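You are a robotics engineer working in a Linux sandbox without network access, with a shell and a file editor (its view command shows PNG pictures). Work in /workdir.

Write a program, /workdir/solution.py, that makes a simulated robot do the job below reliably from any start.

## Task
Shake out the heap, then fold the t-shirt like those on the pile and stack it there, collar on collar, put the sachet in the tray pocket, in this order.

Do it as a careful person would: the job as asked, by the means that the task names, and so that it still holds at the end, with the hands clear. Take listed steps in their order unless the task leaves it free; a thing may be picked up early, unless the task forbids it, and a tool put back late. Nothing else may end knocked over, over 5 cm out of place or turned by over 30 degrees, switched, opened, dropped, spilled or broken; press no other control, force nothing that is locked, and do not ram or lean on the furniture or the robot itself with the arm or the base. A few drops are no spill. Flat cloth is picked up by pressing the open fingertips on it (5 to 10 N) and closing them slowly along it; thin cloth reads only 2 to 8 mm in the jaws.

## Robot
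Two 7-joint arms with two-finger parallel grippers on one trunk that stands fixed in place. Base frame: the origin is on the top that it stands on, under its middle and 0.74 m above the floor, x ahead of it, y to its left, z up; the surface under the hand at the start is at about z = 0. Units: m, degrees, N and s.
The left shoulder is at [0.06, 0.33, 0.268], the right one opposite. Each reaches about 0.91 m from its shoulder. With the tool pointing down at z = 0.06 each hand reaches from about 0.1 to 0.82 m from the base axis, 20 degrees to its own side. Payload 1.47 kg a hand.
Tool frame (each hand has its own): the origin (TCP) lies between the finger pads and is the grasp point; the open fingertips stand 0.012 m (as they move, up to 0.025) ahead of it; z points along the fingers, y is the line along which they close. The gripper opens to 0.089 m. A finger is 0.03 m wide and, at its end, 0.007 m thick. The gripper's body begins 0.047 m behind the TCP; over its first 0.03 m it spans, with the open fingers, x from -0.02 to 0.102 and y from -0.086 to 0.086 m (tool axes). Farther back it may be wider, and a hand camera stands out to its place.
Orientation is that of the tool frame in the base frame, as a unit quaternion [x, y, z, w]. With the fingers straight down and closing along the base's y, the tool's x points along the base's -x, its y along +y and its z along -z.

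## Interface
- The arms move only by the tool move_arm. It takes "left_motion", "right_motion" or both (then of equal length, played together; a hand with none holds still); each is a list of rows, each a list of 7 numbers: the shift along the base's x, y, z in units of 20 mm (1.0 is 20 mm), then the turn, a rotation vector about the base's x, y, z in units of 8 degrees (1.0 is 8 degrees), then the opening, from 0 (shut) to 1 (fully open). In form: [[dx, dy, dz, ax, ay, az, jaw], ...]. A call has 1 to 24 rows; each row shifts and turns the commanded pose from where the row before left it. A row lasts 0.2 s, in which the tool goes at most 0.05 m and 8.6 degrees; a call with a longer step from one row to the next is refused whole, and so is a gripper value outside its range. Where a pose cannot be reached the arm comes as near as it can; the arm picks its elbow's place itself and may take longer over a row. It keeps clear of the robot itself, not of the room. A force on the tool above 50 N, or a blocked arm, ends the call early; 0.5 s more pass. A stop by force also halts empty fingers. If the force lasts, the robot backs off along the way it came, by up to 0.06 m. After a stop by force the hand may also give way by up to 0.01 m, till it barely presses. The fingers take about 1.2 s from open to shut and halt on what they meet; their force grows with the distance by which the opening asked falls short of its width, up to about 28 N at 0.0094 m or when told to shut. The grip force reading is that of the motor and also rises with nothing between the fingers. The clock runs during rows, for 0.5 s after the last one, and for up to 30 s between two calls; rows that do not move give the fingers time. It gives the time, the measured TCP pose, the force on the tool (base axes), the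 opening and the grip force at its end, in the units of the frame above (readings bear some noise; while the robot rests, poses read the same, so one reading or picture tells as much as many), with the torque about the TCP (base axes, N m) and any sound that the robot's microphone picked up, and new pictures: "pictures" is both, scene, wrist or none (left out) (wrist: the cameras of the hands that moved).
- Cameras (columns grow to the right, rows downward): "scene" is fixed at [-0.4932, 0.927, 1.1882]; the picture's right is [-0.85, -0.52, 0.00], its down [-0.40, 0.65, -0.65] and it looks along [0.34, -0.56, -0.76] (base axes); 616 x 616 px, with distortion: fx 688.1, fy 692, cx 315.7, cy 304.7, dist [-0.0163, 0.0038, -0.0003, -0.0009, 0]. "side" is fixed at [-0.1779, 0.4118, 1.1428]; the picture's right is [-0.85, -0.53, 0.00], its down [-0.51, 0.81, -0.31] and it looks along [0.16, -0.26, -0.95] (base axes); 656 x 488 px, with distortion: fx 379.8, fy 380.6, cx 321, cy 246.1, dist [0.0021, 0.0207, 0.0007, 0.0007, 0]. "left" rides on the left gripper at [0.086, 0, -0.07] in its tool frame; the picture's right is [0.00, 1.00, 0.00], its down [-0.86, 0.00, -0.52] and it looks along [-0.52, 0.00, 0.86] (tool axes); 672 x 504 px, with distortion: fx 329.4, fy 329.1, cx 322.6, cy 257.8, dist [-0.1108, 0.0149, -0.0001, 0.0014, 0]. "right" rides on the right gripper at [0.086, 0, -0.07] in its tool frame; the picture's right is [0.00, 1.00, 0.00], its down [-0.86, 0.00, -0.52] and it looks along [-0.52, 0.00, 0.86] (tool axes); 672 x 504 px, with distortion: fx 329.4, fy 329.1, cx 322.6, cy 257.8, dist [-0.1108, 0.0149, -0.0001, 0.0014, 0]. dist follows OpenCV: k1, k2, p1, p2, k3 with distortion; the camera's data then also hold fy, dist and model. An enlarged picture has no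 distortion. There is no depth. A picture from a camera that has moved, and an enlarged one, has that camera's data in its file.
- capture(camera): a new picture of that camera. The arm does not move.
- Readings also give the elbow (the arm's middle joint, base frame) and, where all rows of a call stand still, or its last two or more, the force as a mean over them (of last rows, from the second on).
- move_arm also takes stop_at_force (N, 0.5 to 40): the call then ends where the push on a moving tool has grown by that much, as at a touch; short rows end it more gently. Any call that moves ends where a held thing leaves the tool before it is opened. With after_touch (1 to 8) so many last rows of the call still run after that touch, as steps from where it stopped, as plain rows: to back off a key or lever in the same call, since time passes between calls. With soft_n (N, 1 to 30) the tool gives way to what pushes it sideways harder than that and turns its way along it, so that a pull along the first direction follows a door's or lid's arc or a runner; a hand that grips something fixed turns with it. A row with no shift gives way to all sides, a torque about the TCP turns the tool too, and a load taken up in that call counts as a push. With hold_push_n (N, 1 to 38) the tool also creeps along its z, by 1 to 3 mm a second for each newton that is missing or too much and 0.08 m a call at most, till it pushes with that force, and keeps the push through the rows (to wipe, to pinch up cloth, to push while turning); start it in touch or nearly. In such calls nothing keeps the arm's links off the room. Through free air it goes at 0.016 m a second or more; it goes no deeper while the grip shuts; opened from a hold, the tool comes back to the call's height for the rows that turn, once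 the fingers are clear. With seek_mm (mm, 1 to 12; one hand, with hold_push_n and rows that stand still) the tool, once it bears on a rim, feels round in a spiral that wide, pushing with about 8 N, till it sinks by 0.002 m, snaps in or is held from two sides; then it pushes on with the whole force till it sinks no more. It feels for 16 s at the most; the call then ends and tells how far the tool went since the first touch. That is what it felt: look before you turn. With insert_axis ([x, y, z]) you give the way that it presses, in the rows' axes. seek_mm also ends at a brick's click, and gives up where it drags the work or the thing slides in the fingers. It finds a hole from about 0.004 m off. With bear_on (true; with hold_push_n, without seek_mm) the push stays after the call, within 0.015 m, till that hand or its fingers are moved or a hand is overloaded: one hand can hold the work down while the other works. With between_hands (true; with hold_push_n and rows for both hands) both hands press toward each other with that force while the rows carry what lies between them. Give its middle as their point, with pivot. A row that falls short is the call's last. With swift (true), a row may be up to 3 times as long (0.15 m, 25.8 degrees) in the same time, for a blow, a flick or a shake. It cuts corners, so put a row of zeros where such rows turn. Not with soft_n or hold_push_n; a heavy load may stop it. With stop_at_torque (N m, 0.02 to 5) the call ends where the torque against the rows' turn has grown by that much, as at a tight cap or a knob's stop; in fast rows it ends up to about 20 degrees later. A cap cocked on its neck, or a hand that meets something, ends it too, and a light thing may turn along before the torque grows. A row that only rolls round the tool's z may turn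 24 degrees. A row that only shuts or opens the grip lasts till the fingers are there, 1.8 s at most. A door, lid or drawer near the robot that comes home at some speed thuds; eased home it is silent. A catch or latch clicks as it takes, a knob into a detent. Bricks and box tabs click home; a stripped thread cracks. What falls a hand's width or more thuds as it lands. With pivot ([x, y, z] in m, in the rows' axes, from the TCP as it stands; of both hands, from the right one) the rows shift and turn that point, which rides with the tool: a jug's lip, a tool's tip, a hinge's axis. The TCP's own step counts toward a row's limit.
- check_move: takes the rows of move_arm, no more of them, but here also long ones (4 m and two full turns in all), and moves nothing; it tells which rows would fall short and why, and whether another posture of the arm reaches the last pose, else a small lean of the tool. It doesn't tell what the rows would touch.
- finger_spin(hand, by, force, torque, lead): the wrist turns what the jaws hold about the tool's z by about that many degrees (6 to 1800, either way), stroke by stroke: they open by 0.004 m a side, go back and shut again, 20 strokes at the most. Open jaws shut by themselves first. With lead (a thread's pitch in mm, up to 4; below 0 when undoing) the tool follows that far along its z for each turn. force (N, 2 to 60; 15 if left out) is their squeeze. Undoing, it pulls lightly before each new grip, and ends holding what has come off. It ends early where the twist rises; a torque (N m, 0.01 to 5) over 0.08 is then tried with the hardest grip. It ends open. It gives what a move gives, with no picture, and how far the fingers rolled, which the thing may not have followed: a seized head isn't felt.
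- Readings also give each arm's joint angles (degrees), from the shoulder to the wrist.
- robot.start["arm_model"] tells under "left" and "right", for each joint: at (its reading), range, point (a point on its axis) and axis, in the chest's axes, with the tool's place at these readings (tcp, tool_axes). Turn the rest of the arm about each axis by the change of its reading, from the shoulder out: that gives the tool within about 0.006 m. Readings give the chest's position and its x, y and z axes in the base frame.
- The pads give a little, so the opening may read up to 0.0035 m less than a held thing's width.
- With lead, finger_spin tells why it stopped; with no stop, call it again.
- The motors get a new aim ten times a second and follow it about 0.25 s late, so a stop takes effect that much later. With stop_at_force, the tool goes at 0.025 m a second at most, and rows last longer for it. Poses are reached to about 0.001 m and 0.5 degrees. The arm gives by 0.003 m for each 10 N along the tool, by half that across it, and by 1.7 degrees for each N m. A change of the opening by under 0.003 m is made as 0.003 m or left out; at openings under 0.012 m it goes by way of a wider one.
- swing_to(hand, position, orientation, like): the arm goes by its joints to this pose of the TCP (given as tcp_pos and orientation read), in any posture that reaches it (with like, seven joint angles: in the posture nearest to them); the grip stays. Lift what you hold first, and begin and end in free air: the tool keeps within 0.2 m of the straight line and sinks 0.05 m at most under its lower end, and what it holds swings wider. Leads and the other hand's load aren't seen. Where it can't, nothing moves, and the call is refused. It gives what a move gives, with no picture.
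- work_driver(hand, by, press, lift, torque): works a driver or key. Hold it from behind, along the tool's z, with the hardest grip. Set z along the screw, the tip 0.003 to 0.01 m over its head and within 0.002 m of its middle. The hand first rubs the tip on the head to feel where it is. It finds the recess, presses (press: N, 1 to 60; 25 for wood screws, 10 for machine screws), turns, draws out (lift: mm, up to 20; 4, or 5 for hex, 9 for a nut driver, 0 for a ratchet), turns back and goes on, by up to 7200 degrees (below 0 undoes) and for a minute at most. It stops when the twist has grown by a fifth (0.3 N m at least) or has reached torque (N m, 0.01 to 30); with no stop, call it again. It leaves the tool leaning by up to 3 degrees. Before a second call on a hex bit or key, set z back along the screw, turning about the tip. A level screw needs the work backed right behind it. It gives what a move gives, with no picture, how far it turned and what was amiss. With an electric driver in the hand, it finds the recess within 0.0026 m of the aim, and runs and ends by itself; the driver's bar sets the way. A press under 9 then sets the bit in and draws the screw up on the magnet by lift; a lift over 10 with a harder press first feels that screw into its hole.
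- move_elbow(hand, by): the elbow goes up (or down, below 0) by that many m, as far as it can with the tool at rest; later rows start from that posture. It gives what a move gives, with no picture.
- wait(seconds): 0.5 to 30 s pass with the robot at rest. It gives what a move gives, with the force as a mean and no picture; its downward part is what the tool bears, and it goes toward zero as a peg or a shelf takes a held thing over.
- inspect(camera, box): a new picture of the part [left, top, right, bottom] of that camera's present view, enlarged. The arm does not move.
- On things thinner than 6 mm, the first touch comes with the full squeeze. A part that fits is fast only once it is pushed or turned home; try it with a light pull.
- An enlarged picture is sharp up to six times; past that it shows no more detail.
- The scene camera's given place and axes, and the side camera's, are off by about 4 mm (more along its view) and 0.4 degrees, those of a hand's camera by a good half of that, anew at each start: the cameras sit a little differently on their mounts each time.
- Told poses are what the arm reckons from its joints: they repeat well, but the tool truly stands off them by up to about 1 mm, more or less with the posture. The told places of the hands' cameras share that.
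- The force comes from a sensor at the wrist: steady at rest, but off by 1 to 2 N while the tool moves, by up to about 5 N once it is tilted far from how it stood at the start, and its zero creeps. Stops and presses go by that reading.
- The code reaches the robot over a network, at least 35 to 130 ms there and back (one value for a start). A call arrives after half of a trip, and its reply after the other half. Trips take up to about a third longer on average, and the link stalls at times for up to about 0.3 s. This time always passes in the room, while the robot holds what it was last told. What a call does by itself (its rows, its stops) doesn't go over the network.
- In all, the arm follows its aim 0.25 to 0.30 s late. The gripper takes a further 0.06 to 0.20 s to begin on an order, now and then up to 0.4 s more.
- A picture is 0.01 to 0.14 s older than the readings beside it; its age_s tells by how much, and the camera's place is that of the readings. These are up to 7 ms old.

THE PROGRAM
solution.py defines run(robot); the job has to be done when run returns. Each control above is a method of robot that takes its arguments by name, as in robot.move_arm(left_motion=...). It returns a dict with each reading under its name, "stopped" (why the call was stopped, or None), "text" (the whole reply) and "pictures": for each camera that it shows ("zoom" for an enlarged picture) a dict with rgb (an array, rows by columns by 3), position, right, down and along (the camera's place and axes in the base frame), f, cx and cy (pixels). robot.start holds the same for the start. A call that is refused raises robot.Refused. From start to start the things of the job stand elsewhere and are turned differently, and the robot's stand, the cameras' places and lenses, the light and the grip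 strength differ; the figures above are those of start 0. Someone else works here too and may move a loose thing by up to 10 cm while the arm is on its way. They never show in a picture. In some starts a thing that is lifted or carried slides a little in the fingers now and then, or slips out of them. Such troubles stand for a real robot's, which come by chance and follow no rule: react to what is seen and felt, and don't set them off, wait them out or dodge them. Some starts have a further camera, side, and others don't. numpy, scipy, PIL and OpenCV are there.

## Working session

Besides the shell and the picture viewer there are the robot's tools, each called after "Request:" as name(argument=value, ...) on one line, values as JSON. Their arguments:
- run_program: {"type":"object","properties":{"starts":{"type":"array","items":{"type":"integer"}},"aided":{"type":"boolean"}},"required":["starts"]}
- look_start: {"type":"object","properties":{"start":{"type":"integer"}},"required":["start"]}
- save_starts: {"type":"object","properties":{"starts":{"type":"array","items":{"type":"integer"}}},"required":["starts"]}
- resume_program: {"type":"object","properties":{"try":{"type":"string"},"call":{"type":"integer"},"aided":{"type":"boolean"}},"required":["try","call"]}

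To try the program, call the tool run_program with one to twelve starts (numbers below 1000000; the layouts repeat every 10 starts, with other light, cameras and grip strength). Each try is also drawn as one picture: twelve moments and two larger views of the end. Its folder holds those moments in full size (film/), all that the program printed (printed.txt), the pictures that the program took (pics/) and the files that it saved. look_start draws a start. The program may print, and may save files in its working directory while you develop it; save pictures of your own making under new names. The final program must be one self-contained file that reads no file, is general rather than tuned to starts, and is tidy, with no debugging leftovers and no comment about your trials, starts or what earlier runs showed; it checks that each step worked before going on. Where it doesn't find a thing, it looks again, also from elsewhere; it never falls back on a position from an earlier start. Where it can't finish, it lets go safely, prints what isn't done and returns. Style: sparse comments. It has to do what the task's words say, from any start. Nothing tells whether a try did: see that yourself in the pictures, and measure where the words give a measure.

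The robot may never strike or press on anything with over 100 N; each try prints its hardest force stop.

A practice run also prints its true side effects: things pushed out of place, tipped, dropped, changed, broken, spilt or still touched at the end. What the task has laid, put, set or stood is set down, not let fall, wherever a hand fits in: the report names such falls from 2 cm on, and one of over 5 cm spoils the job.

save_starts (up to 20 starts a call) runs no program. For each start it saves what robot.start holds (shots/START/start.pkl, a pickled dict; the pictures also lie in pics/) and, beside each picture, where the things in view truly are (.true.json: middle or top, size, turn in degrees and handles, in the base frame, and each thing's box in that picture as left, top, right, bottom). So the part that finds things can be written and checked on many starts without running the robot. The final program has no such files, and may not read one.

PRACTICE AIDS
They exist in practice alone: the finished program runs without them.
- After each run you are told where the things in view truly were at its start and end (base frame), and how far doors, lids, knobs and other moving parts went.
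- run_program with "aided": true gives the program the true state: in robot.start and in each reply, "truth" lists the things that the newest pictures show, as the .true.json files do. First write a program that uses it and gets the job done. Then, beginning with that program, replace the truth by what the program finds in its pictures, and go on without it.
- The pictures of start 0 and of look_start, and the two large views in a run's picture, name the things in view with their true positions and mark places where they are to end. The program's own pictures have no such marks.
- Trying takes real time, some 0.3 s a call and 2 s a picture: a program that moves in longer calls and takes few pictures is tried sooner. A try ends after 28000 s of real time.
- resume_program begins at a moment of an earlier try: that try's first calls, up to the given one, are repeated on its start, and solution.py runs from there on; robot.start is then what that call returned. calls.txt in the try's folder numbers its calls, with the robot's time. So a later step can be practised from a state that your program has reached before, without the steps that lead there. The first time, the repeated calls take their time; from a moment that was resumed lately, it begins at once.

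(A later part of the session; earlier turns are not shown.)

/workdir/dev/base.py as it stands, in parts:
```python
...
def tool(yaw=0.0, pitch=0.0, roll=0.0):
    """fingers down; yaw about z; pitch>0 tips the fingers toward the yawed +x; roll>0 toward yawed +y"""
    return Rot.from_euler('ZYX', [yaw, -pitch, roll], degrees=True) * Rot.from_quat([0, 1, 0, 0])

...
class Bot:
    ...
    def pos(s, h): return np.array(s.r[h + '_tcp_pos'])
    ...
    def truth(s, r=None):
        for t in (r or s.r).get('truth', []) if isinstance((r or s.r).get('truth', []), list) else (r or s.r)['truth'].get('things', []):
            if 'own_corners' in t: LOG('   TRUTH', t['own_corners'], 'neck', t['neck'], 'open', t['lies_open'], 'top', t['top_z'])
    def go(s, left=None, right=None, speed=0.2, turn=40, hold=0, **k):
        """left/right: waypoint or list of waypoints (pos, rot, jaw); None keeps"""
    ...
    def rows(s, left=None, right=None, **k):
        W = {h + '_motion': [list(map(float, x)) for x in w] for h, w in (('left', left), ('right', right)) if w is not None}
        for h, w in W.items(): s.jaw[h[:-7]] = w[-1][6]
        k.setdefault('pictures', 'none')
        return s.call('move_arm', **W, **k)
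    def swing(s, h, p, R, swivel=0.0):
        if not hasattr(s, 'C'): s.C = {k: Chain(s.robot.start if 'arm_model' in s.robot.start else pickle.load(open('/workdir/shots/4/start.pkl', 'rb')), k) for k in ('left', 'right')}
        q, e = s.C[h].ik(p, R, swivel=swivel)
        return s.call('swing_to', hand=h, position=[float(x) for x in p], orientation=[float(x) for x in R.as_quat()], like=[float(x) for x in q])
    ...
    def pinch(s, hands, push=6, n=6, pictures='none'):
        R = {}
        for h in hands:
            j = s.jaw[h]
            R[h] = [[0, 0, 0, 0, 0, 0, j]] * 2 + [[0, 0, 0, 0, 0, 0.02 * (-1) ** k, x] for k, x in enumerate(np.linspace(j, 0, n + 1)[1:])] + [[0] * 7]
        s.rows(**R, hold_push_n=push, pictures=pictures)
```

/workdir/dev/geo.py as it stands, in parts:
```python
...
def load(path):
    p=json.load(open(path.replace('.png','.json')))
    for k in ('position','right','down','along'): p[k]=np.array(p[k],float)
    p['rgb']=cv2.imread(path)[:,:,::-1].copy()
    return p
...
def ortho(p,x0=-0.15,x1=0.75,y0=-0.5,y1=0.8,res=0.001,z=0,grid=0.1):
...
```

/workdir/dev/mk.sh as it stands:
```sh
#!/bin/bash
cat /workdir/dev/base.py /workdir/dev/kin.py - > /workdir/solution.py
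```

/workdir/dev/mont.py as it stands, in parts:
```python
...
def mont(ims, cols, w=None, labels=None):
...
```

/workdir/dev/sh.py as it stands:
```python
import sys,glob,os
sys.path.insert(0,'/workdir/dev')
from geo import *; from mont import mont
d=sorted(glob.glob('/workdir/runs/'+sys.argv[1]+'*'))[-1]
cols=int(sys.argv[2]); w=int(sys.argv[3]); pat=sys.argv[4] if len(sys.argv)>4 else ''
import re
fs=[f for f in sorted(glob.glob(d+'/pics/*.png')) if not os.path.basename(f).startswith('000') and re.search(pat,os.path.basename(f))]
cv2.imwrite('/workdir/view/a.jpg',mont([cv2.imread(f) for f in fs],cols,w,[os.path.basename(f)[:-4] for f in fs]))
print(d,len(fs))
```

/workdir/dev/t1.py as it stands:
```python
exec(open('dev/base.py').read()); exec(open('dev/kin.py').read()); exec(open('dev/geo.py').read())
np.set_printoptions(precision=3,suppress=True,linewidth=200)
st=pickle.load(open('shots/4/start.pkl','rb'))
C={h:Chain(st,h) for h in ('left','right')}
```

View /workdir/view/a.jpg

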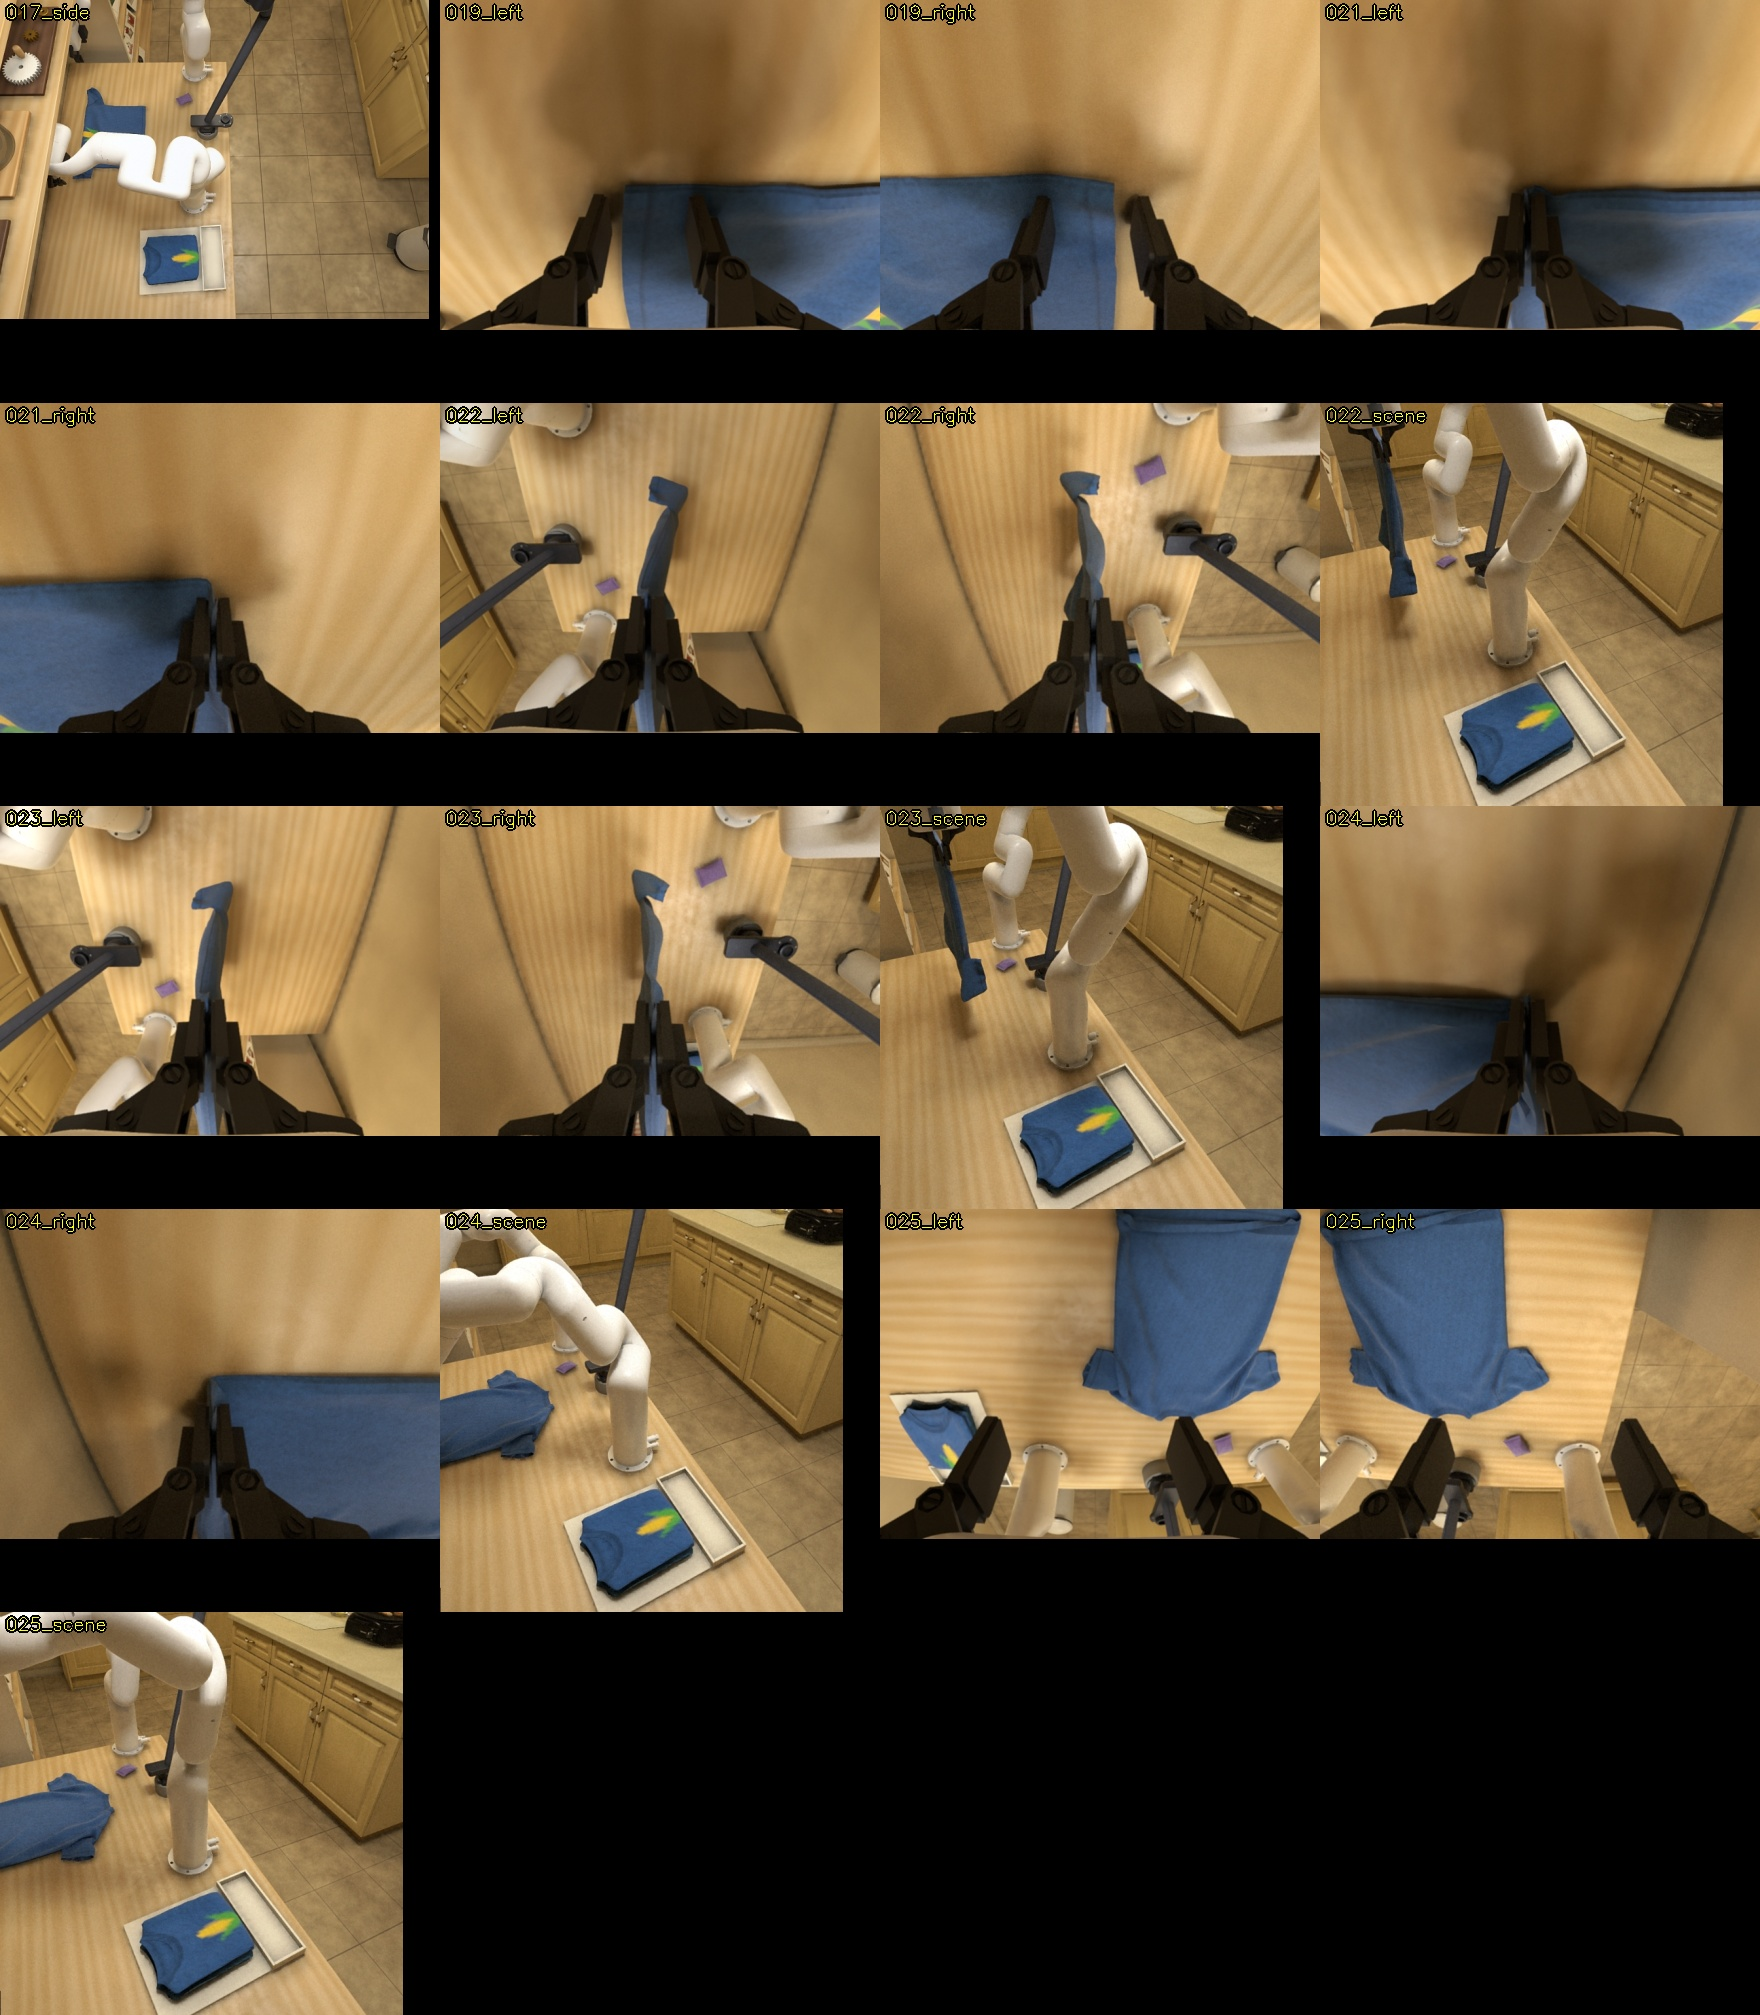

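```bash
cd /workdir; cat > dev/or.py <<'E'
import sys,glob,os,re
sys.path.insert(0,'/workdir/dev')
from geo import *; from mont import mont
d=sorted(glob.glob('/workdir/runs/'+sys.argv[1]+'*'))[-1]
pat=sys.argv[2]; box=[float(x) for x in sys.argv[3].split(',')] if len(sys.argv)>3 else [0.12,0.7,-0.32,0.32,0.0008,0.004]
fs=[f for f in sorted(glob.glob(d+'/pics/*.png')) if re.search(pat,os.path.basename(f))]
cv2.imwrite('/workdir/view/a.jpg',mont([ortho(load(f),*box,grid=0.05) for f in fs],min(len(fs),int(sys.argv[4]) if len(sys.argv)>4 else 3),labels=[os.path.basename(f)[:-4] for f in fs]))
E
python3 dev/or.py 005 '025_(left|right)'
```

```text
(no output)
```

View /workdir/view/a.jpg

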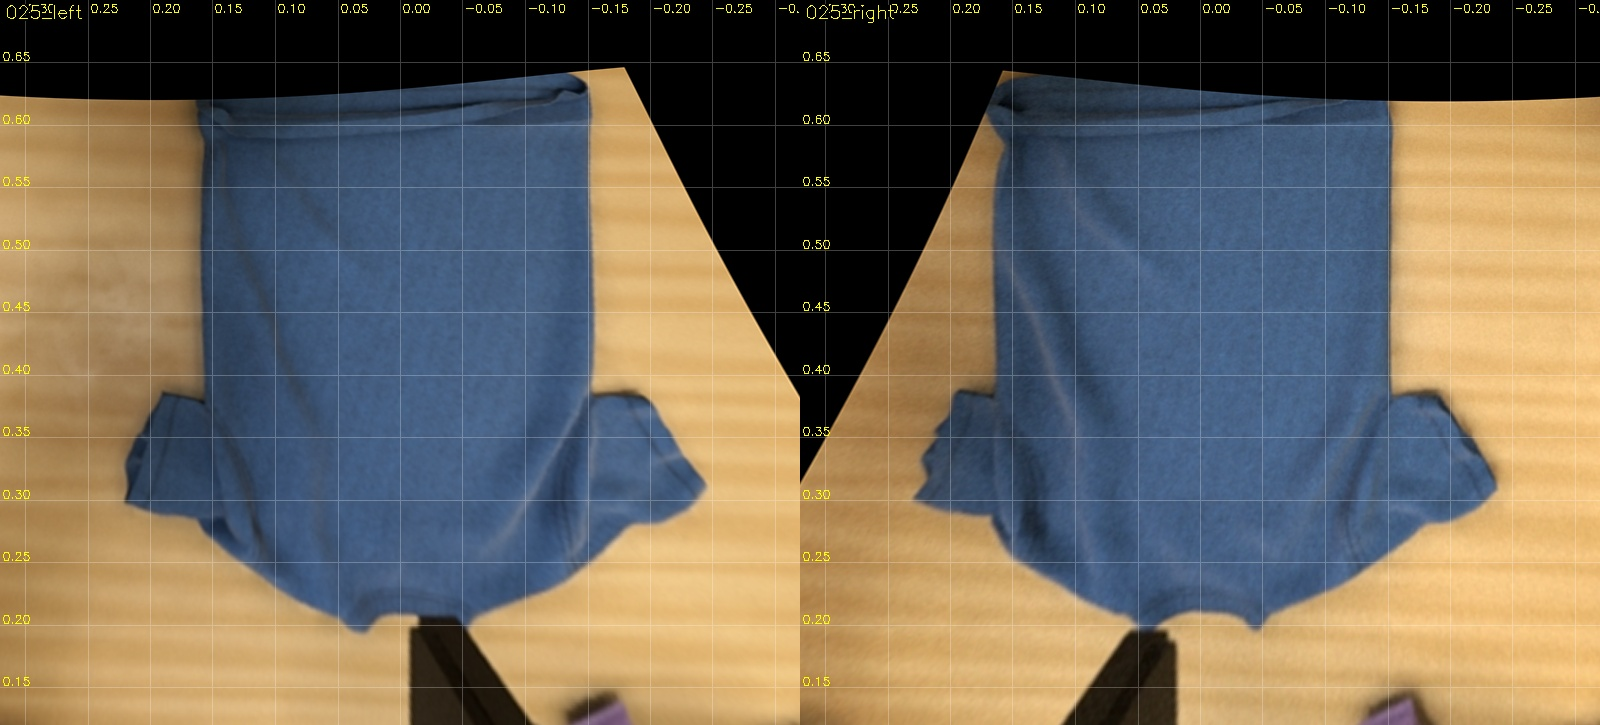

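```bash
cd /workdir; cat runs/005_start4/calls.txt | tail -9; python3 - <<'E'
exec(open('dev/t1.py').read())
def go_helper(): pass
E
cat >> dev/base.py <<'E'
    def T(s):
        return [t for t in s.r['truth'] if 'own_corners' in t][0]
    def view(s):
        s.go(left=([0.44, 0.16, 0.36], tool(180, -15), 1), right=([0.44, -0.16, 0.36], tool(180, -15), 1), speed=0.24, pictures='wrist'); s.truth()
E
dev/mk.sh <<'E'

def run(robot):
    b = Bot(robot); b.jaw = {'left': 0, 'right': 0}
    w = 0.138
    P = [(0.15, 0.47), (0.19, 0.41), (0.30, 0.29), (0.55, 0.055), (0.585, 0.036)]
    b.go(left=[([x, w, z],) for x, z in P], right=[([x, -w, z],) for x, z in P], speed=0.24, pictures='wrist'); b.truth()
    b.go(left=(None, None, 0.17), right=(None, None, 0.17))
    b.go(left=[([0.627, w, 0.032],), ([0.627, w, 0.08],)], right=[([0.627, -w, 0.032],), ([0.627, -w, 0.08],)], speed=0.08, pictures='wrist')
    b.go(left=([0.5, 0.17, 0.2],), right=([0.5, -0.17, 0.2],), speed=0.24)
    b.view()
    c = np.array(b.T()['own_corners'])[:, :2]
    SL, SR = sorted(c[2:], key=lambda p: -p[1])
    gl, gr = SL + [0.022, -0.012], SR + [0.022, 0.012]
    b.go(left=[([*gl, 0.07], tool(165), 0.5), ([*gl, 0.03],)], right=[([*gr, 0.07], tool(195), 0.5), ([*gr, 0.03],)], speed=0.24, pictures='wrist')
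    b.pinch(['left', 'right'], pictures='wrist'); b.truth()
    b.go(left=([*(gl + [-0.015, 0.0]), 0.045],), right=([*(gr + [-0.015, 0.0]), 0.045],), speed=0.1)
    b.go(left=([*(gl + [-0.025, 0.05]), 0.036],), right=([*(gr + [-0.025, -0.05]), 0.036],), speed=0.05, stop_at_force=2, pictures='wrist'); b.truth()
    b.go(left=(None, None, 0.17), right=(None, None, 0.17))
    l, r = b.pos('left') + [-0.01, 0.04, 0], b.pos('right') + [-0.01, -0.04, 0]
    b.go(left=[([*l[:2], 0.032],), ([*l[:2], 0.08],)], right=[([*r[:2], 0.032],), ([*r[:2], 0.08],)], speed=0.08)
    b.view()
E
```

```text
11 33.8 s move_arm
12 34.1 s capture
13 37.8 s move_arm
14 39.0 s move_arm
15 41.9 s move_arm
16 44.8 s move_arm
17 46.2 s move_arm
18 50.2 s move_arm
19 54.4 s move_arm
```

Request:
resume_program(try="005_start4", call=17, aided=true)

```text
start 4: the program ran to its end; ended at 70 s after 12 calls; force stops 0; side effects: none; picture: runs/006_start4/film.png
truly, at the start (base frame, m): blue t-shirt middle [0.336, -0.162, 0.028], its own corners (two of the hem, then the upper outer ends) [[0.272, -0.146, 0.002], [0.304, -0.233, 0.002], [0.335, -0.259, 0.001], [0.289, -0.081, 0.001]], the middle of its top edge [0.436, -0.179, 0.002], 20% lying open; sachet middle [0.11, -0.163, 0.011], turned -64.0 degrees; tray pocket top [-0.014, 0.571, 0.008], turned 93.0 degrees; crank wheel middle [0.434, 0.2, 0.775], turned -90.0 degrees; lid board middle [0.519, 0.135, 0.746], turned -90.0 degrees
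truly, at the end (base frame, m): blue t-shirt middle [0.371, 0.024, 0.005], its own corners (two of the hem, then the upper outer ends) [[0.595, 0.175, 0.009], [0.57, -0.145, 0.01], [0.299, -0.21, 0.011], [0.296, 0.235, 0.008]], the middle of its top edge [0.19, 0.017, 0.002], 91% lying open; sachet middle [0.11, -0.163, 0.011], turned -64.0 degrees; tray pocket top [-0.014, 0.571, 0.008], turned 93.0 degrees; lid board middle [0.519, 0.135, 0.746], turned -90.0 degrees; crank wheel middle [0.434, 0.2, 0.775], turned -90.0 degrees
```

```bash
cd /workdir; cut -c1-150 runs/006*/log.txt | grep -v '^     [lr] '; grep -A2 "stop=stopped" runs/006*/log.txt; ls runs/006*/pics/*.png | xargs -n1 basename | tr '\n' ' '
```

```text
#1 move_arm t=50.4 real=31.2 stop=None
   TRUTH [[0.585, 0.156, 0.014], [0.584, -0.155, 0.019], [0.311, -0.229, 0.001], [0.326, 0.176, 0.001]] neck [0.195, -0.011, 0.002] open 0.85 top 0.03
#2 move_arm t=51.6 real=8.0 stop=None
#3 move_arm t=53.4 real=11.2 stop=None
#4 move_arm t=54.9 real=1.8 stop=None
#5 move_arm t=57.9 real=5.2 stop=None
   TRUTH [[0.622, 0.156, 0.009], [0.625, -0.16, 0.01], [0.312, -0.229, 0.001], [0.326, 0.176, 0.001]] neck [0.196, -0.011, 0.002] open 0.93 top 0.034
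#6 move_arm t=60.1 real=6.2 stop=None
#7 move_arm t=62.4 real=19.9 stop=None
   TRUTH [[0.623, 0.157, 0.009], [0.625, -0.16, 0.01], [0.316, -0.222, 0.011], [0.33, 0.175, 0.009]] neck [0.209, -0.007, 0.002] open 0.92 top 0.028
#8 move_arm t=63.4 real=9.7 stop=None
#9 move_arm t=65.1 real=16.1 stop=stopped in row 3 (right hand): the force on the tool changed
   TRUTH [[0.594, 0.157, 0.009], [0.59, -0.162, 0.01], [0.295, -0.239, 0.024], [0.308, 0.193, 0.018]] neck [0.208, -0.015, 0.002] open 0.88 top 0.039
#10 move_arm t=66.3 real=9.7 stop=None
#11 move_arm t=68.0 real=11.4 stop=None
#12 move_arm t=70.0 real=8.7 stop=None
   TRUTH [[0.595, 0.175, 0.009], [0.57, -0.145, 0.01], [0.299, -0.21, 0.011], [0.296, 0.235, 0.008]] neck [0.19, 0.017, 0.002] open 0.91 top 0.026
#9 move_arm t=65.1 real=16.1 stop=stopped in row 3 (right hand): the force on the tool changed
     l [0.3291, 0.1813, 0.0405] w=0.0061 g=8.8 F=[-0.2, -1.6, -0.1] q=[46.2, -7.4, -18.5, 162.1, -5.2, 24.8, 17.4]
     r [0.315, -0.2338, 0.0406] w=0.0031 g=10.9 F=[0.3, 2.0, 0.3] q=[18.5, -13.9, 2.5, 169.0, 1.6, 24.5, 4.5]
026_left.png 026_right.png 026_scene.png 027_left.png 027_right.png 030_left.png 030_right.png 032_left.png 032_right.png 034_left.png 034_right.png 035_left.png 035_right.png 038_left.png 038_right.png 041_left.png 041_right.png 
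```

```bash
cd /workdir; python3 dev/or.py 006 '(032_left|041_left|041_right)' 0.12,0.7,-0.3,0.3,0.001,0.004; cp view/a.jpg view/b.jpg; python3 dev/sh.py 006 4 400 '03[0458]'
```

```text
/workdir/runs/006_start4 8
```

View /workdir/view/b.jpg

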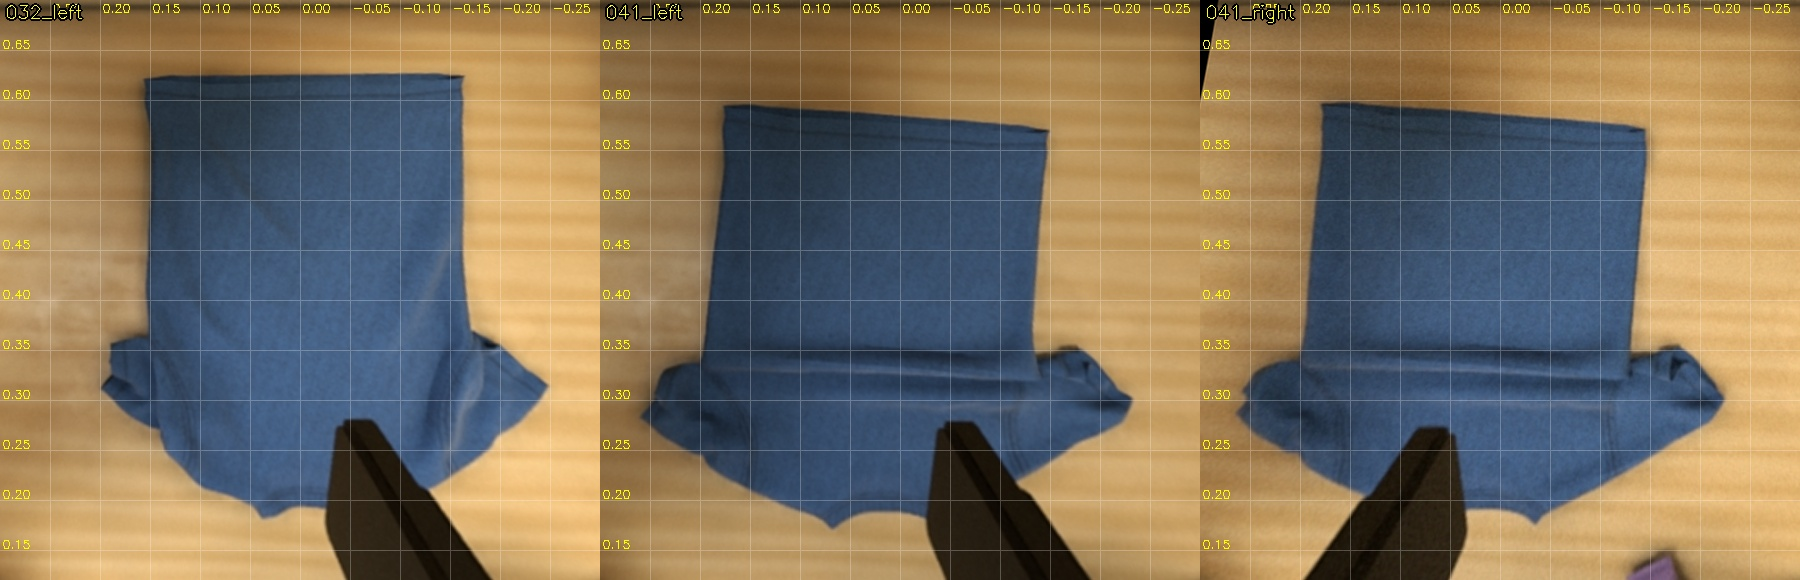

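View /workdir/view/a.jpg

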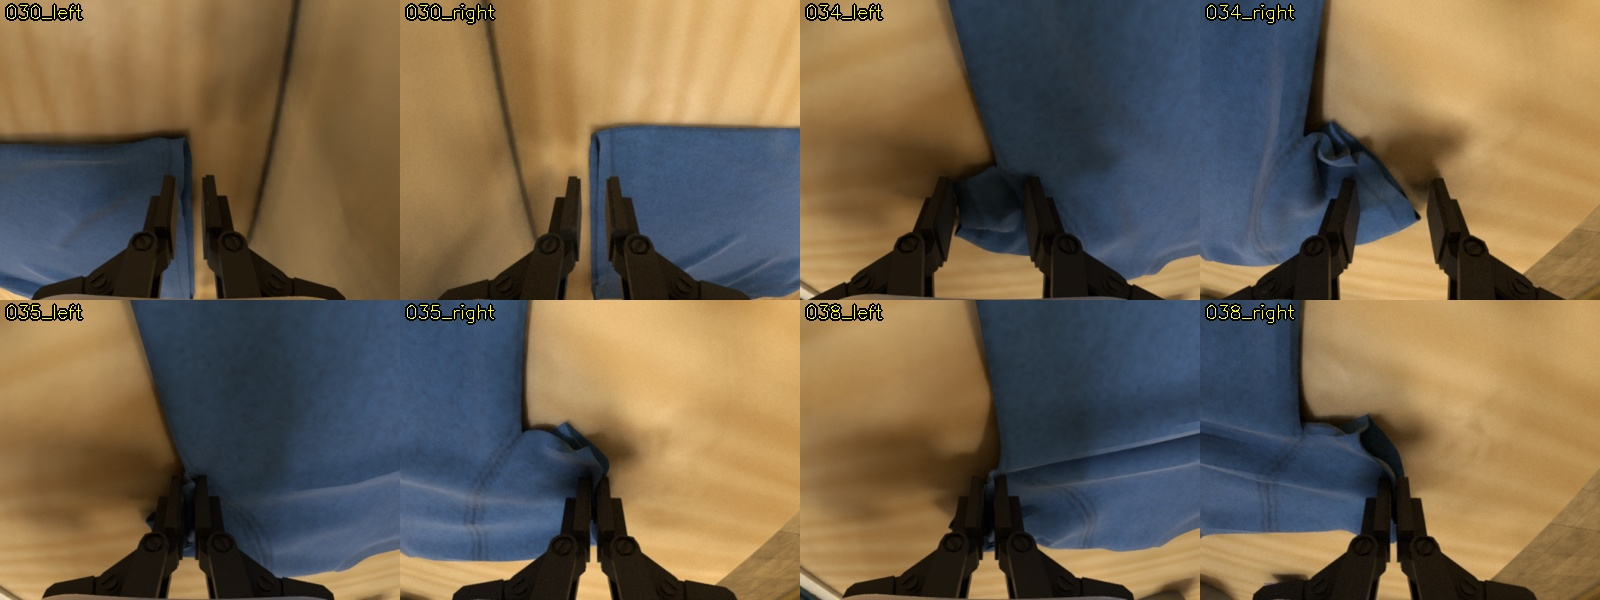

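```bash
cd /workdir; python3 - <<'E'
import sys; sys.path.insert(0,'dev')
from geo import *; from mont import mont
def o(f,x,y):
    im=ortho(load(f),x-0.09,x+0.09,y-0.09,y+0.09,0.0004,0.006,grid=0)
    return np.clip(im*1.7,0,255).astype(np.uint8)
ims=[o('runs/004_start4/pics/013_left.png',0.55,0.19),o('runs/005_start4/pics/025_left.png',0.32,0.17),o('runs/006_start4/pics/032_left.png',0.31,0.17),o('runs/006_start4/pics/041_left.png',0.29,0.2),
o('runs/004_start4/pics/013_right.png',0.55,-0.18),o('runs/005_start4/pics/025_right.png',0.32,-0.18),o('runs/006_start4/pics/032_right.png',0.31,-0.18),o('runs/006_start4/pics/041_right.png',0.29,-0.17)]
cv2.imwrite('view/a.jpg',mont(ims,4))
E
```

```text
(no output)
```

View /workdir/view/a.jpg

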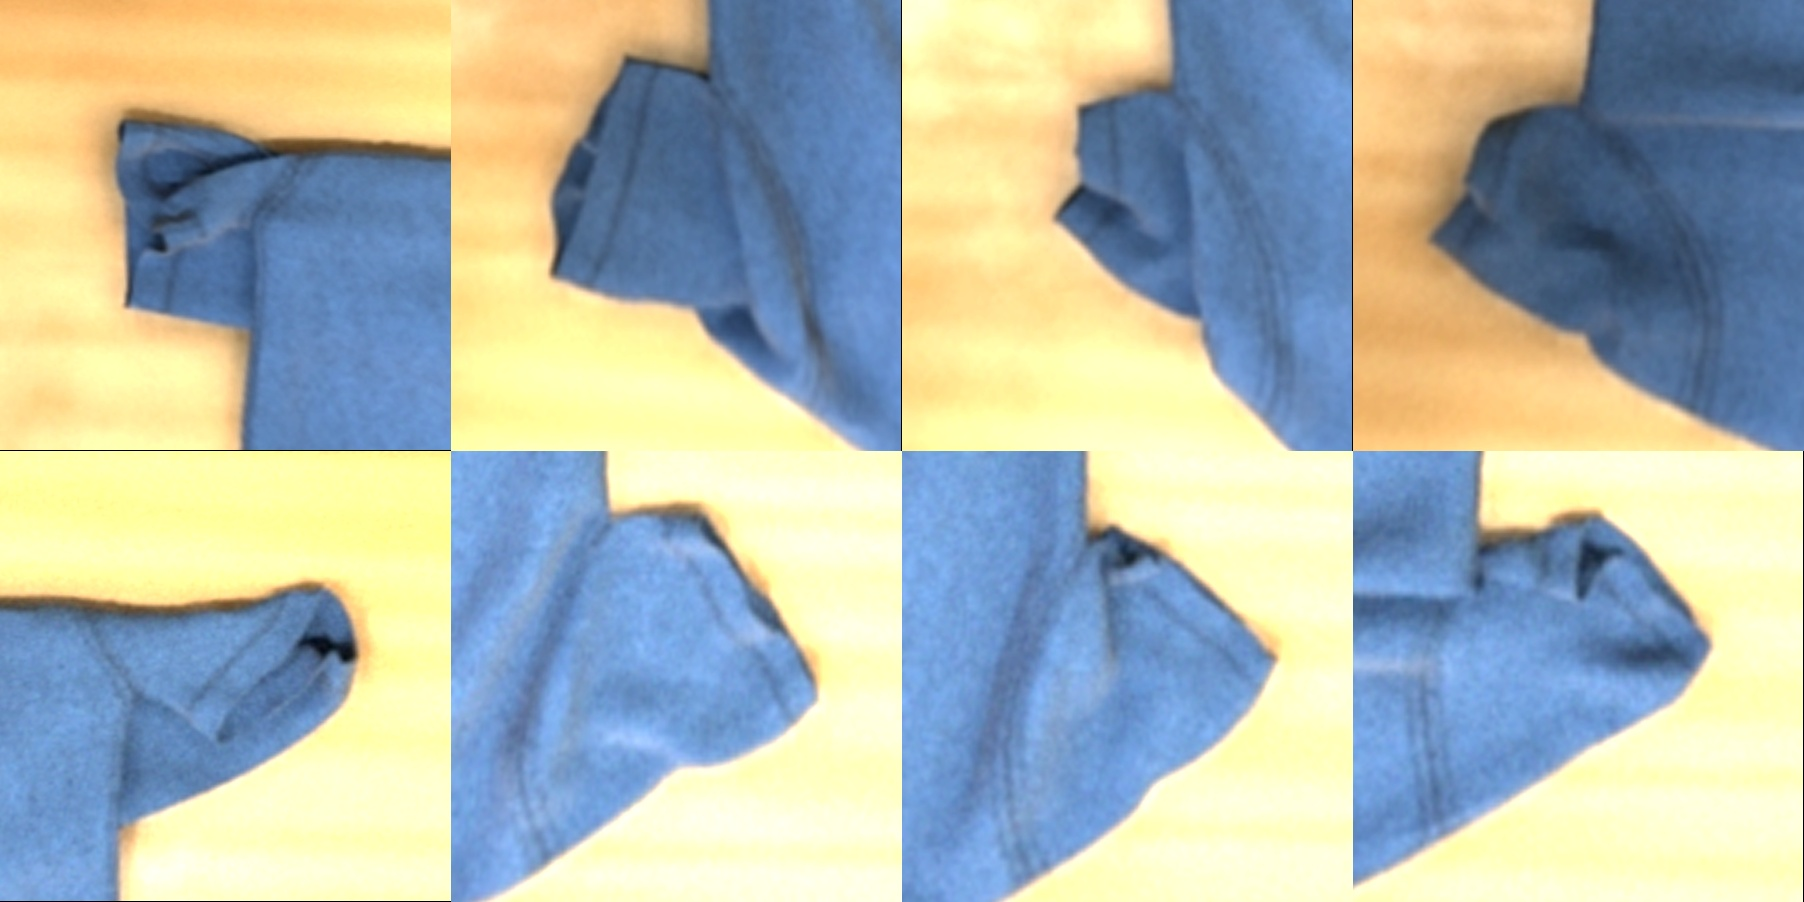

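```bash
cd /workdir; cat >> dev/base.py <<'E'
    def pinch2(s, inward, push=6, n=6, pictures='none', keep=1.0):
        R = {}
        for h, d in inward.items():
            j = s.jaw[h]; step = np.array([*d, 0]) * keep * (j * 0.089 - 0.004) / 2 / n / 0.02
            R[h] = [[0, 0, 0, 0, 0, 0, j]] * 2 + [[*step, 0, 0, 0, x] for x in np.linspace(j, 0, n + 1)[1:]] + [[0] * 7]
        s.rows(**R, hold_push_n=push, pictures=pictures)
    def view0(s):
        s.go(left=([0.36, 0.16, 0.33], tool(0, -10), 1), right=([0.36, -0.16, 0.33], tool(0, -10), 1), speed=0.24, pictures='wrist'); s.truth()
E
dev/mk.sh <<'E'

def side(b, sg, yc, tip, hem, e=0.0945):
    near, far = ('left', 'right') if sg > 0 else ('right', 'left')
    op = 0.045
    inner = {near: np.array([tip[0], tip[1] - sg * 0.036]), far: np.array([hem[0] - 0.025, hem[1] - sg * 0.032])}
    vm = {near: 0.204, far: 0.157 - 0.032}
    R = tool(0, 0, -sg * 3)
    b.go(**{h: [([p[0], p[1] + sg * op / 2, 0.08], R, 0.5), ([p[0], p[1] + sg * op / 2, 0.03],)] for h, p in inner.items()}, speed=0.24, pictures='wrist')
    b.pinch2({h: [0, -sg] for h in inner}, pictures='wrist'); b.truth()
    W = {}; end = {}
    for h in inner:
        p0 = b.pos(h); v0 = sg * (p0[1] - yc); v1 = 2 * e + 0.006 - vm[h] + 0.004
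        c, a = (v0 + v1) / 2, (v0 - v1) / 2
        hgt = 0.75 * (vm[h] - e)
        W[h] = [([p0[0], yc + sg * (c + a * np.cos(t)), 0.028 + hgt * np.sin(t) + 0.017 * t / np.pi], tool(0)) for t in np.linspace(0, np.pi, 7)[1:]]
        end[h] = W[h][-1][0]
    b.go(**W, speed=0.15, pictures='both'); b.truth()
    b.go(**{h: (None, None, 0.2) for h in inner})
    b.go(**{h: [([p[0], p[1] - sg * 0.045, 0.04],), ([p[0], p[1] - sg * 0.045, 0.1],)] for h, p in end.items()}, speed=0.08, pictures='wrist')
    b.go(**{h: ([0.42, 0.16 * (1 if h == 'left' else -1), 0.22],) for h in inner}, speed=0.24)
    b.view0()

def run(robot):
    b = Bot(robot)
    b.swing('left', [0.36, 0.18, 0.3], tool(0)); b.swing('right', [0.36, -0.18, 0.3], tool(0))
    side(b, -1, -0.006, (0.312, -0.243), (0.625, -0.163))
    c = np.array(b.T()['own_corners'])[:, :2]
    side(b, 1, c[0][1] - 0.16, c[3] + [-0.01, 0.022], c[0] - [0, 0.003])
E
```

```text
(no output)
```

Request:
resume_program(try="006_start4", call=22, aided=true)

```text
start 4: the program ran to its end; ended at 87 s after 16 calls; force stops 0; side effects: none; picture: runs/007_start4/film.png
truly, at the start (base frame, m): blue t-shirt middle [0.336, -0.162, 0.028], its own corners (two of the hem, then the upper outer ends) [[0.272, -0.146, 0.002], [0.304, -0.233, 0.002], [0.335, -0.259, 0.001], [0.289, -0.081, 0.001]], the middle of its top edge [0.436, -0.179, 0.002], 20% lying open; sachet middle [0.11, -0.163, 0.011], turned -64.0 degrees; tray pocket top [-0.014, 0.571, 0.008], turned 93.0 degrees; crank wheel middle [0.434, 0.2, 0.775], turned -90.0 degrees; lid board middle [0.519, 0.135, 0.746], turned -90.0 degrees
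truly, at the end (base frame, m): blue t-shirt middle [0.399, -0.007, 0.005], its own corners (two of the hem, then the upper outer ends) [[0.622, 0.156, 0.009], [0.625, -0.16, 0.01], [0.312, -0.229, 0.001], [0.326, 0.176, 0.001]], the middle of its top edge [0.196, -0.011, 0.002], 93% lying open; sachet middle [0.11, -0.163, 0.011], turned -64.0 degrees; tray pocket top [-0.014, 0.571, 0.008], turned 93.0 degrees
```

```bash
cd /workdir; cut -c1-150 runs/007*/log.txt | grep -v '^     [lr] '; grep -A2 "stop=stopped" runs/007*/log.txt; python3 dev/sh.py 007 6 330 'left|right'
```

```text
#1 swing_to t=62.3 real=4.5 stop=None
#2 swing_to t=66.6 real=4.6 stop=None
#3 move_arm t=69.6 real=6.8 stop=None
#4 move_arm t=72.0 real=4.7 stop=None
   TRUTH [[0.622, 0.156, 0.009], [0.625, -0.16, 0.01], [0.312, -0.229, 0.001], [0.326, 0.176, 0.001]] neck [0.196, -0.011, 0.002] open 0.93 top 0.034
#5 move_arm t=73.0 real=4.3 stop=None
   TRUTH [[0.622, 0.156, 0.009], [0.625, -0.16, 0.01], [0.312, -0.229, 0.001], [0.326, 0.176, 0.001]] neck [0.196, -0.011, 0.002] open 0.93 top 0.034
#6 move_arm t=74.2 real=1.3 stop=None
#7 move_arm t=75.1 real=4.9 stop=None
#8 move_arm t=75.9 real=1.1 stop=None
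#9 move_arm t=77.2 real=2.9 stop=None
   TRUTH [[0.622, 0.156, 0.009], [0.625, -0.16, 0.01], [0.312, -0.229, 0.001], [0.326, 0.176, 0.001]] neck [0.196, -0.011, 0.002] open 0.93 top 0.034
#10 move_arm t=78.5 real=2.9 stop=None
#11 move_arm t=81.8 real=5.5 stop=None
   TRUTH [[0.622, 0.156, 0.009], [0.625, -0.16, 0.01], [0.312, -0.229, 0.001], [0.326, 0.176, 0.001]] neck [0.196, -0.011, 0.002] open 0.93 top 0.034
#12 move_arm t=83.0 real=6.5 stop=None
   TRUTH [[0.622, 0.156, 0.009], [0.625, -0.16, 0.01], [0.312, -0.229, 0.001], [0.326, 0.176, 0.001]] neck [0.196, -0.011, 0.002] open 0.93 top 0.034
#13 move_arm t=84.4 real=1.8 stop=None
#14 move_arm t=85.1 real=3.1 stop=None
#15 move_arm t=85.9 real=1.2 stop=None
#16 move_arm t=87.2 real=2.7 stop=None
   TRUTH [[0.622, 0.156, 0.009], [0.625, -0.16, 0.01], [0.312, -0.229, 0.001], [0.326, 0.176, 0.001]] neck [0.196, -0.011, 0.002] open 0.93 top 0.034
/workdir/runs/007_start4 22
```

View /workdir/view/a.jpg

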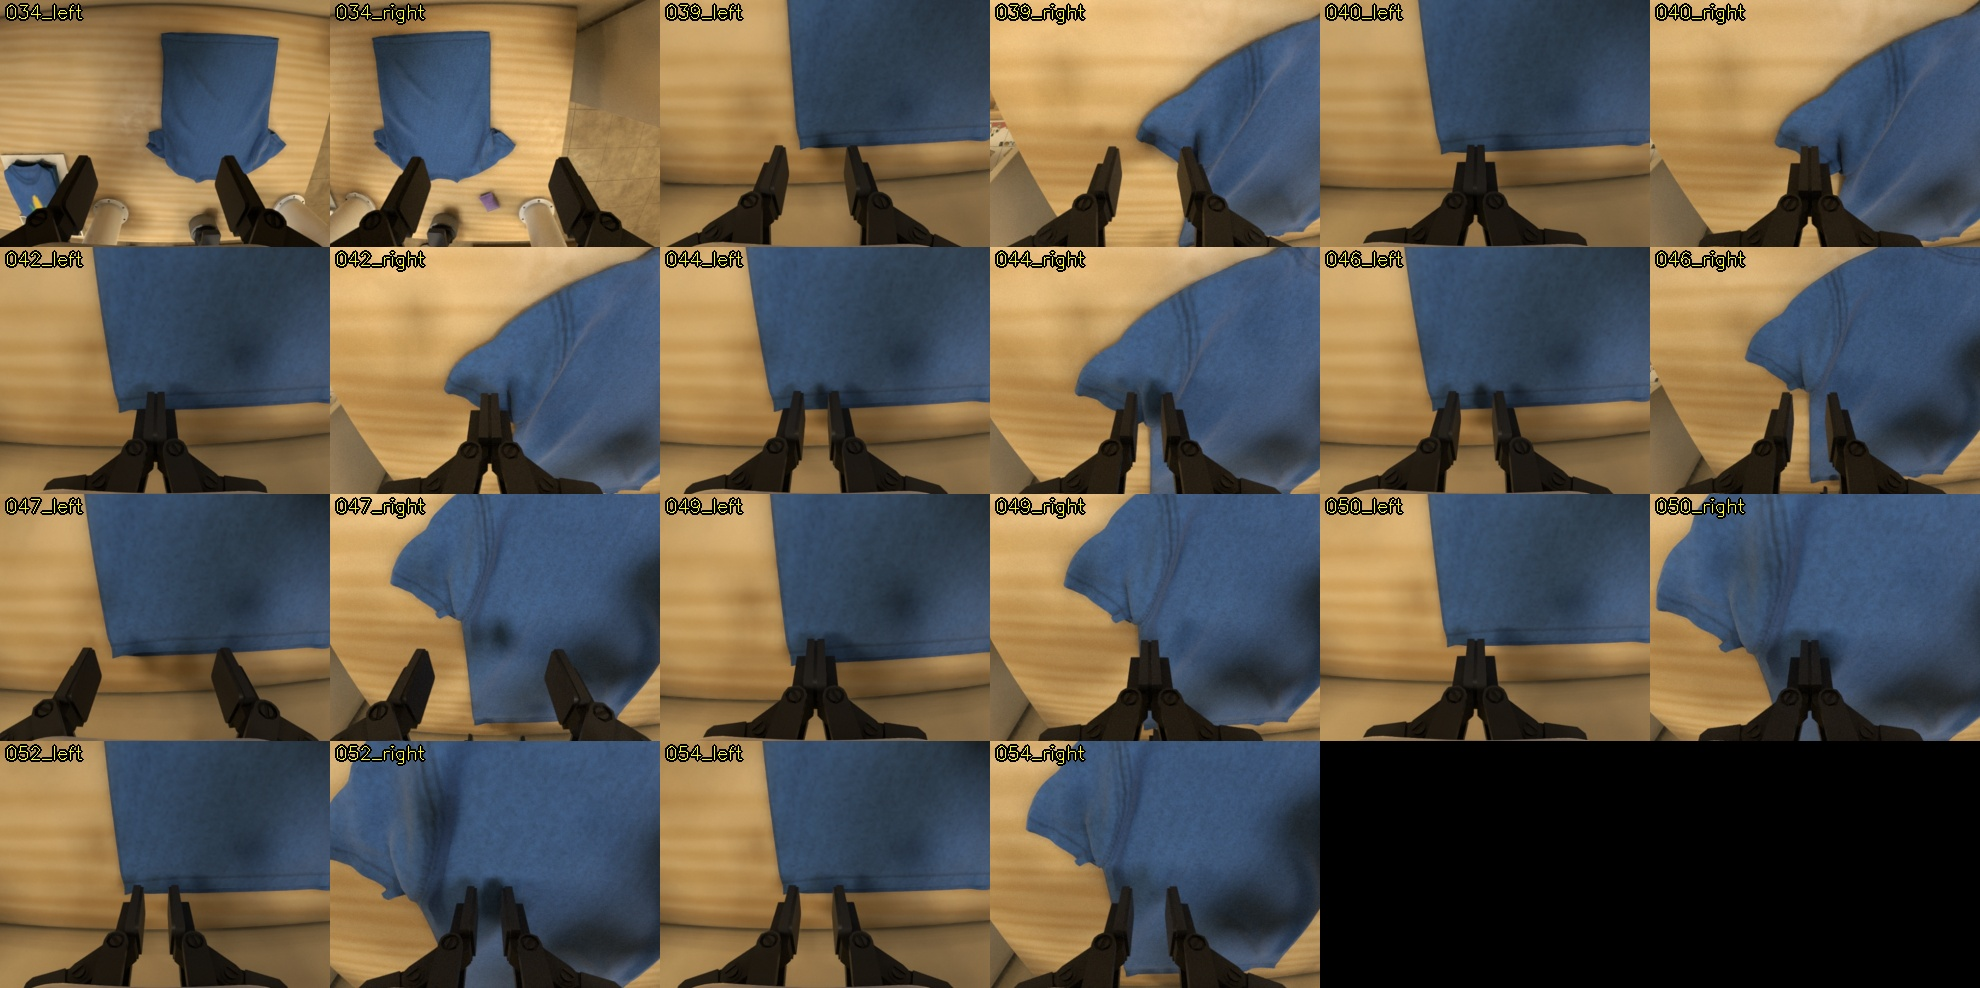

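```bash
cd /workdir; head -24 runs/007*/log.txt | cut -c1-170
```

```text
#1 swing_to t=62.3 real=4.5 stop=None
     l [0.3602, 0.1801, 0.3002] w=0.0887 g=0.1 F=[0.1, -0.1, -0.1] q=[27.9, -27.9, -1.1, 131.4, -0.4, 76.7, -153.1]
#2 swing_to t=66.6 real=4.6 stop=None
     r [0.3607, -0.18, 0.3007] w=0.0887 g=0.0 F=[0.2, 0.3, 0.2] q=[29.0, -28.0, -2.2, 131.4, -0.8, 76.6, -152.6]
#3 move_arm t=69.6 real=6.8 stop=None
     l [0.5931, -0.1448, 0.0849] w=0.0439 g=0.1 F=[-0.1, -0.3, 0.1] q=[41.6, 74.5, 4.5, 22.0, -6.5, 85.3, -136.5]
     r [0.3111, -0.229, 0.0795] w=0.0439 g=0.1 F=[0.6, 0.2, 0.3] q=[26.6, -24.8, -7.0, 168.6, -1.2, 34.9, -158.9]
#4 move_arm t=72.0 real=4.7 stop=None
     l [0.5935, -0.1242, 0.0761] w=0.0 g=20.5 F=[-0.1, 0.0, 0.1] q=[41.5, 88.5, 4.8, -2.5, -7.1, 95.4, -138.8]
     r [0.3113, -0.2081, 0.0714] w=0.0 g=21.5 F=[0.4, 0.4, 0.1] q=[29.4, -20.6, -5.4, 167.3, 0.8, 32.2, -156.3]
   TRUTH [[0.622, 0.156, 0.009], [0.625, -0.16, 0.01], [0.312, -0.229, 0.001], [0.326, 0.176, 0.001]] neck [0.196, -0.011, 0.002] open 0.93 top 0.034
#5 move_arm t=73.0 real=4.3 stop=None
     l [0.5944, -0.1242, 0.0581] w=0.0 g=20.2 F=[-0.2, 0.0, -0.4] q=[41.2, 90.7, 5.3, -3.6, -6.6, 94.1, -139.2]
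     r [0.3111, -0.1942, 0.0709] w=0.0 g=20.4 F=[0.1, 0.4, 0.1] q=[29.8, -18.5, -1.7, 165.5, -0.9, 32.8, -150.9]
   TRUTH [[0.622, 0.156, 0.009], [0.625, -0.16, 0.01], [0.312, -0.229, 0.001], [0.326, 0.176, 0.001]] neck [0.196, -0.011, 0.002] open 0.93 top 0.034
#6 move_arm t=74.2 real=1.3 stop=None
     l [0.5945, -0.1244, 0.0586] w=0.018 g=0.1 F=[-0.1, 0.0, -0.1] q=[41.2, 90.7, 5.3, -3.7, -6.6, 94.1, -139.2]
     r [0.3111, -0.1942, 0.0709] w=0.018 g=0.1 F=[0.2, 0.2, 0.1] q=[29.9, -18.5, -1.7, 165.5, -0.9, 32.7, -150.9]
#7 move_arm t=75.1 real=4.9 stop=None
     l [0.597, -0.1193, 0.058] w=0.018 g=0.1 F=[0.0, -0.1, 0.1] q=[40.7, 90.5, 5.4, -3.2, -6.5, 94.3, -139.6]
     r [0.3109, -0.1649, 0.0673] w=0.018 g=0.0 F=[0.1, 0.1, 0.1] q=[32.4, -14.4, 1.1, 162.8, 0.4, 31.5, -146.9]
#8 move_arm t=75.9 real=1.1 stop=None
     l [0.5956, -0.1189, 0.0593] w=0.018 g=0.1 F=[0.1, 0.0, 0.0] q=[40.8, 91.0, 5.4, -4.4, -6.5, 94.9, -139.7]
     r [0.3246, -0.1643, 0.0869] w=0.018 g=0.0 F=[-0.1, -0.1, -0.2] q=[31.9, -15.8, 0.2, 159.7, 0.2, 35.8, -148.1]
```

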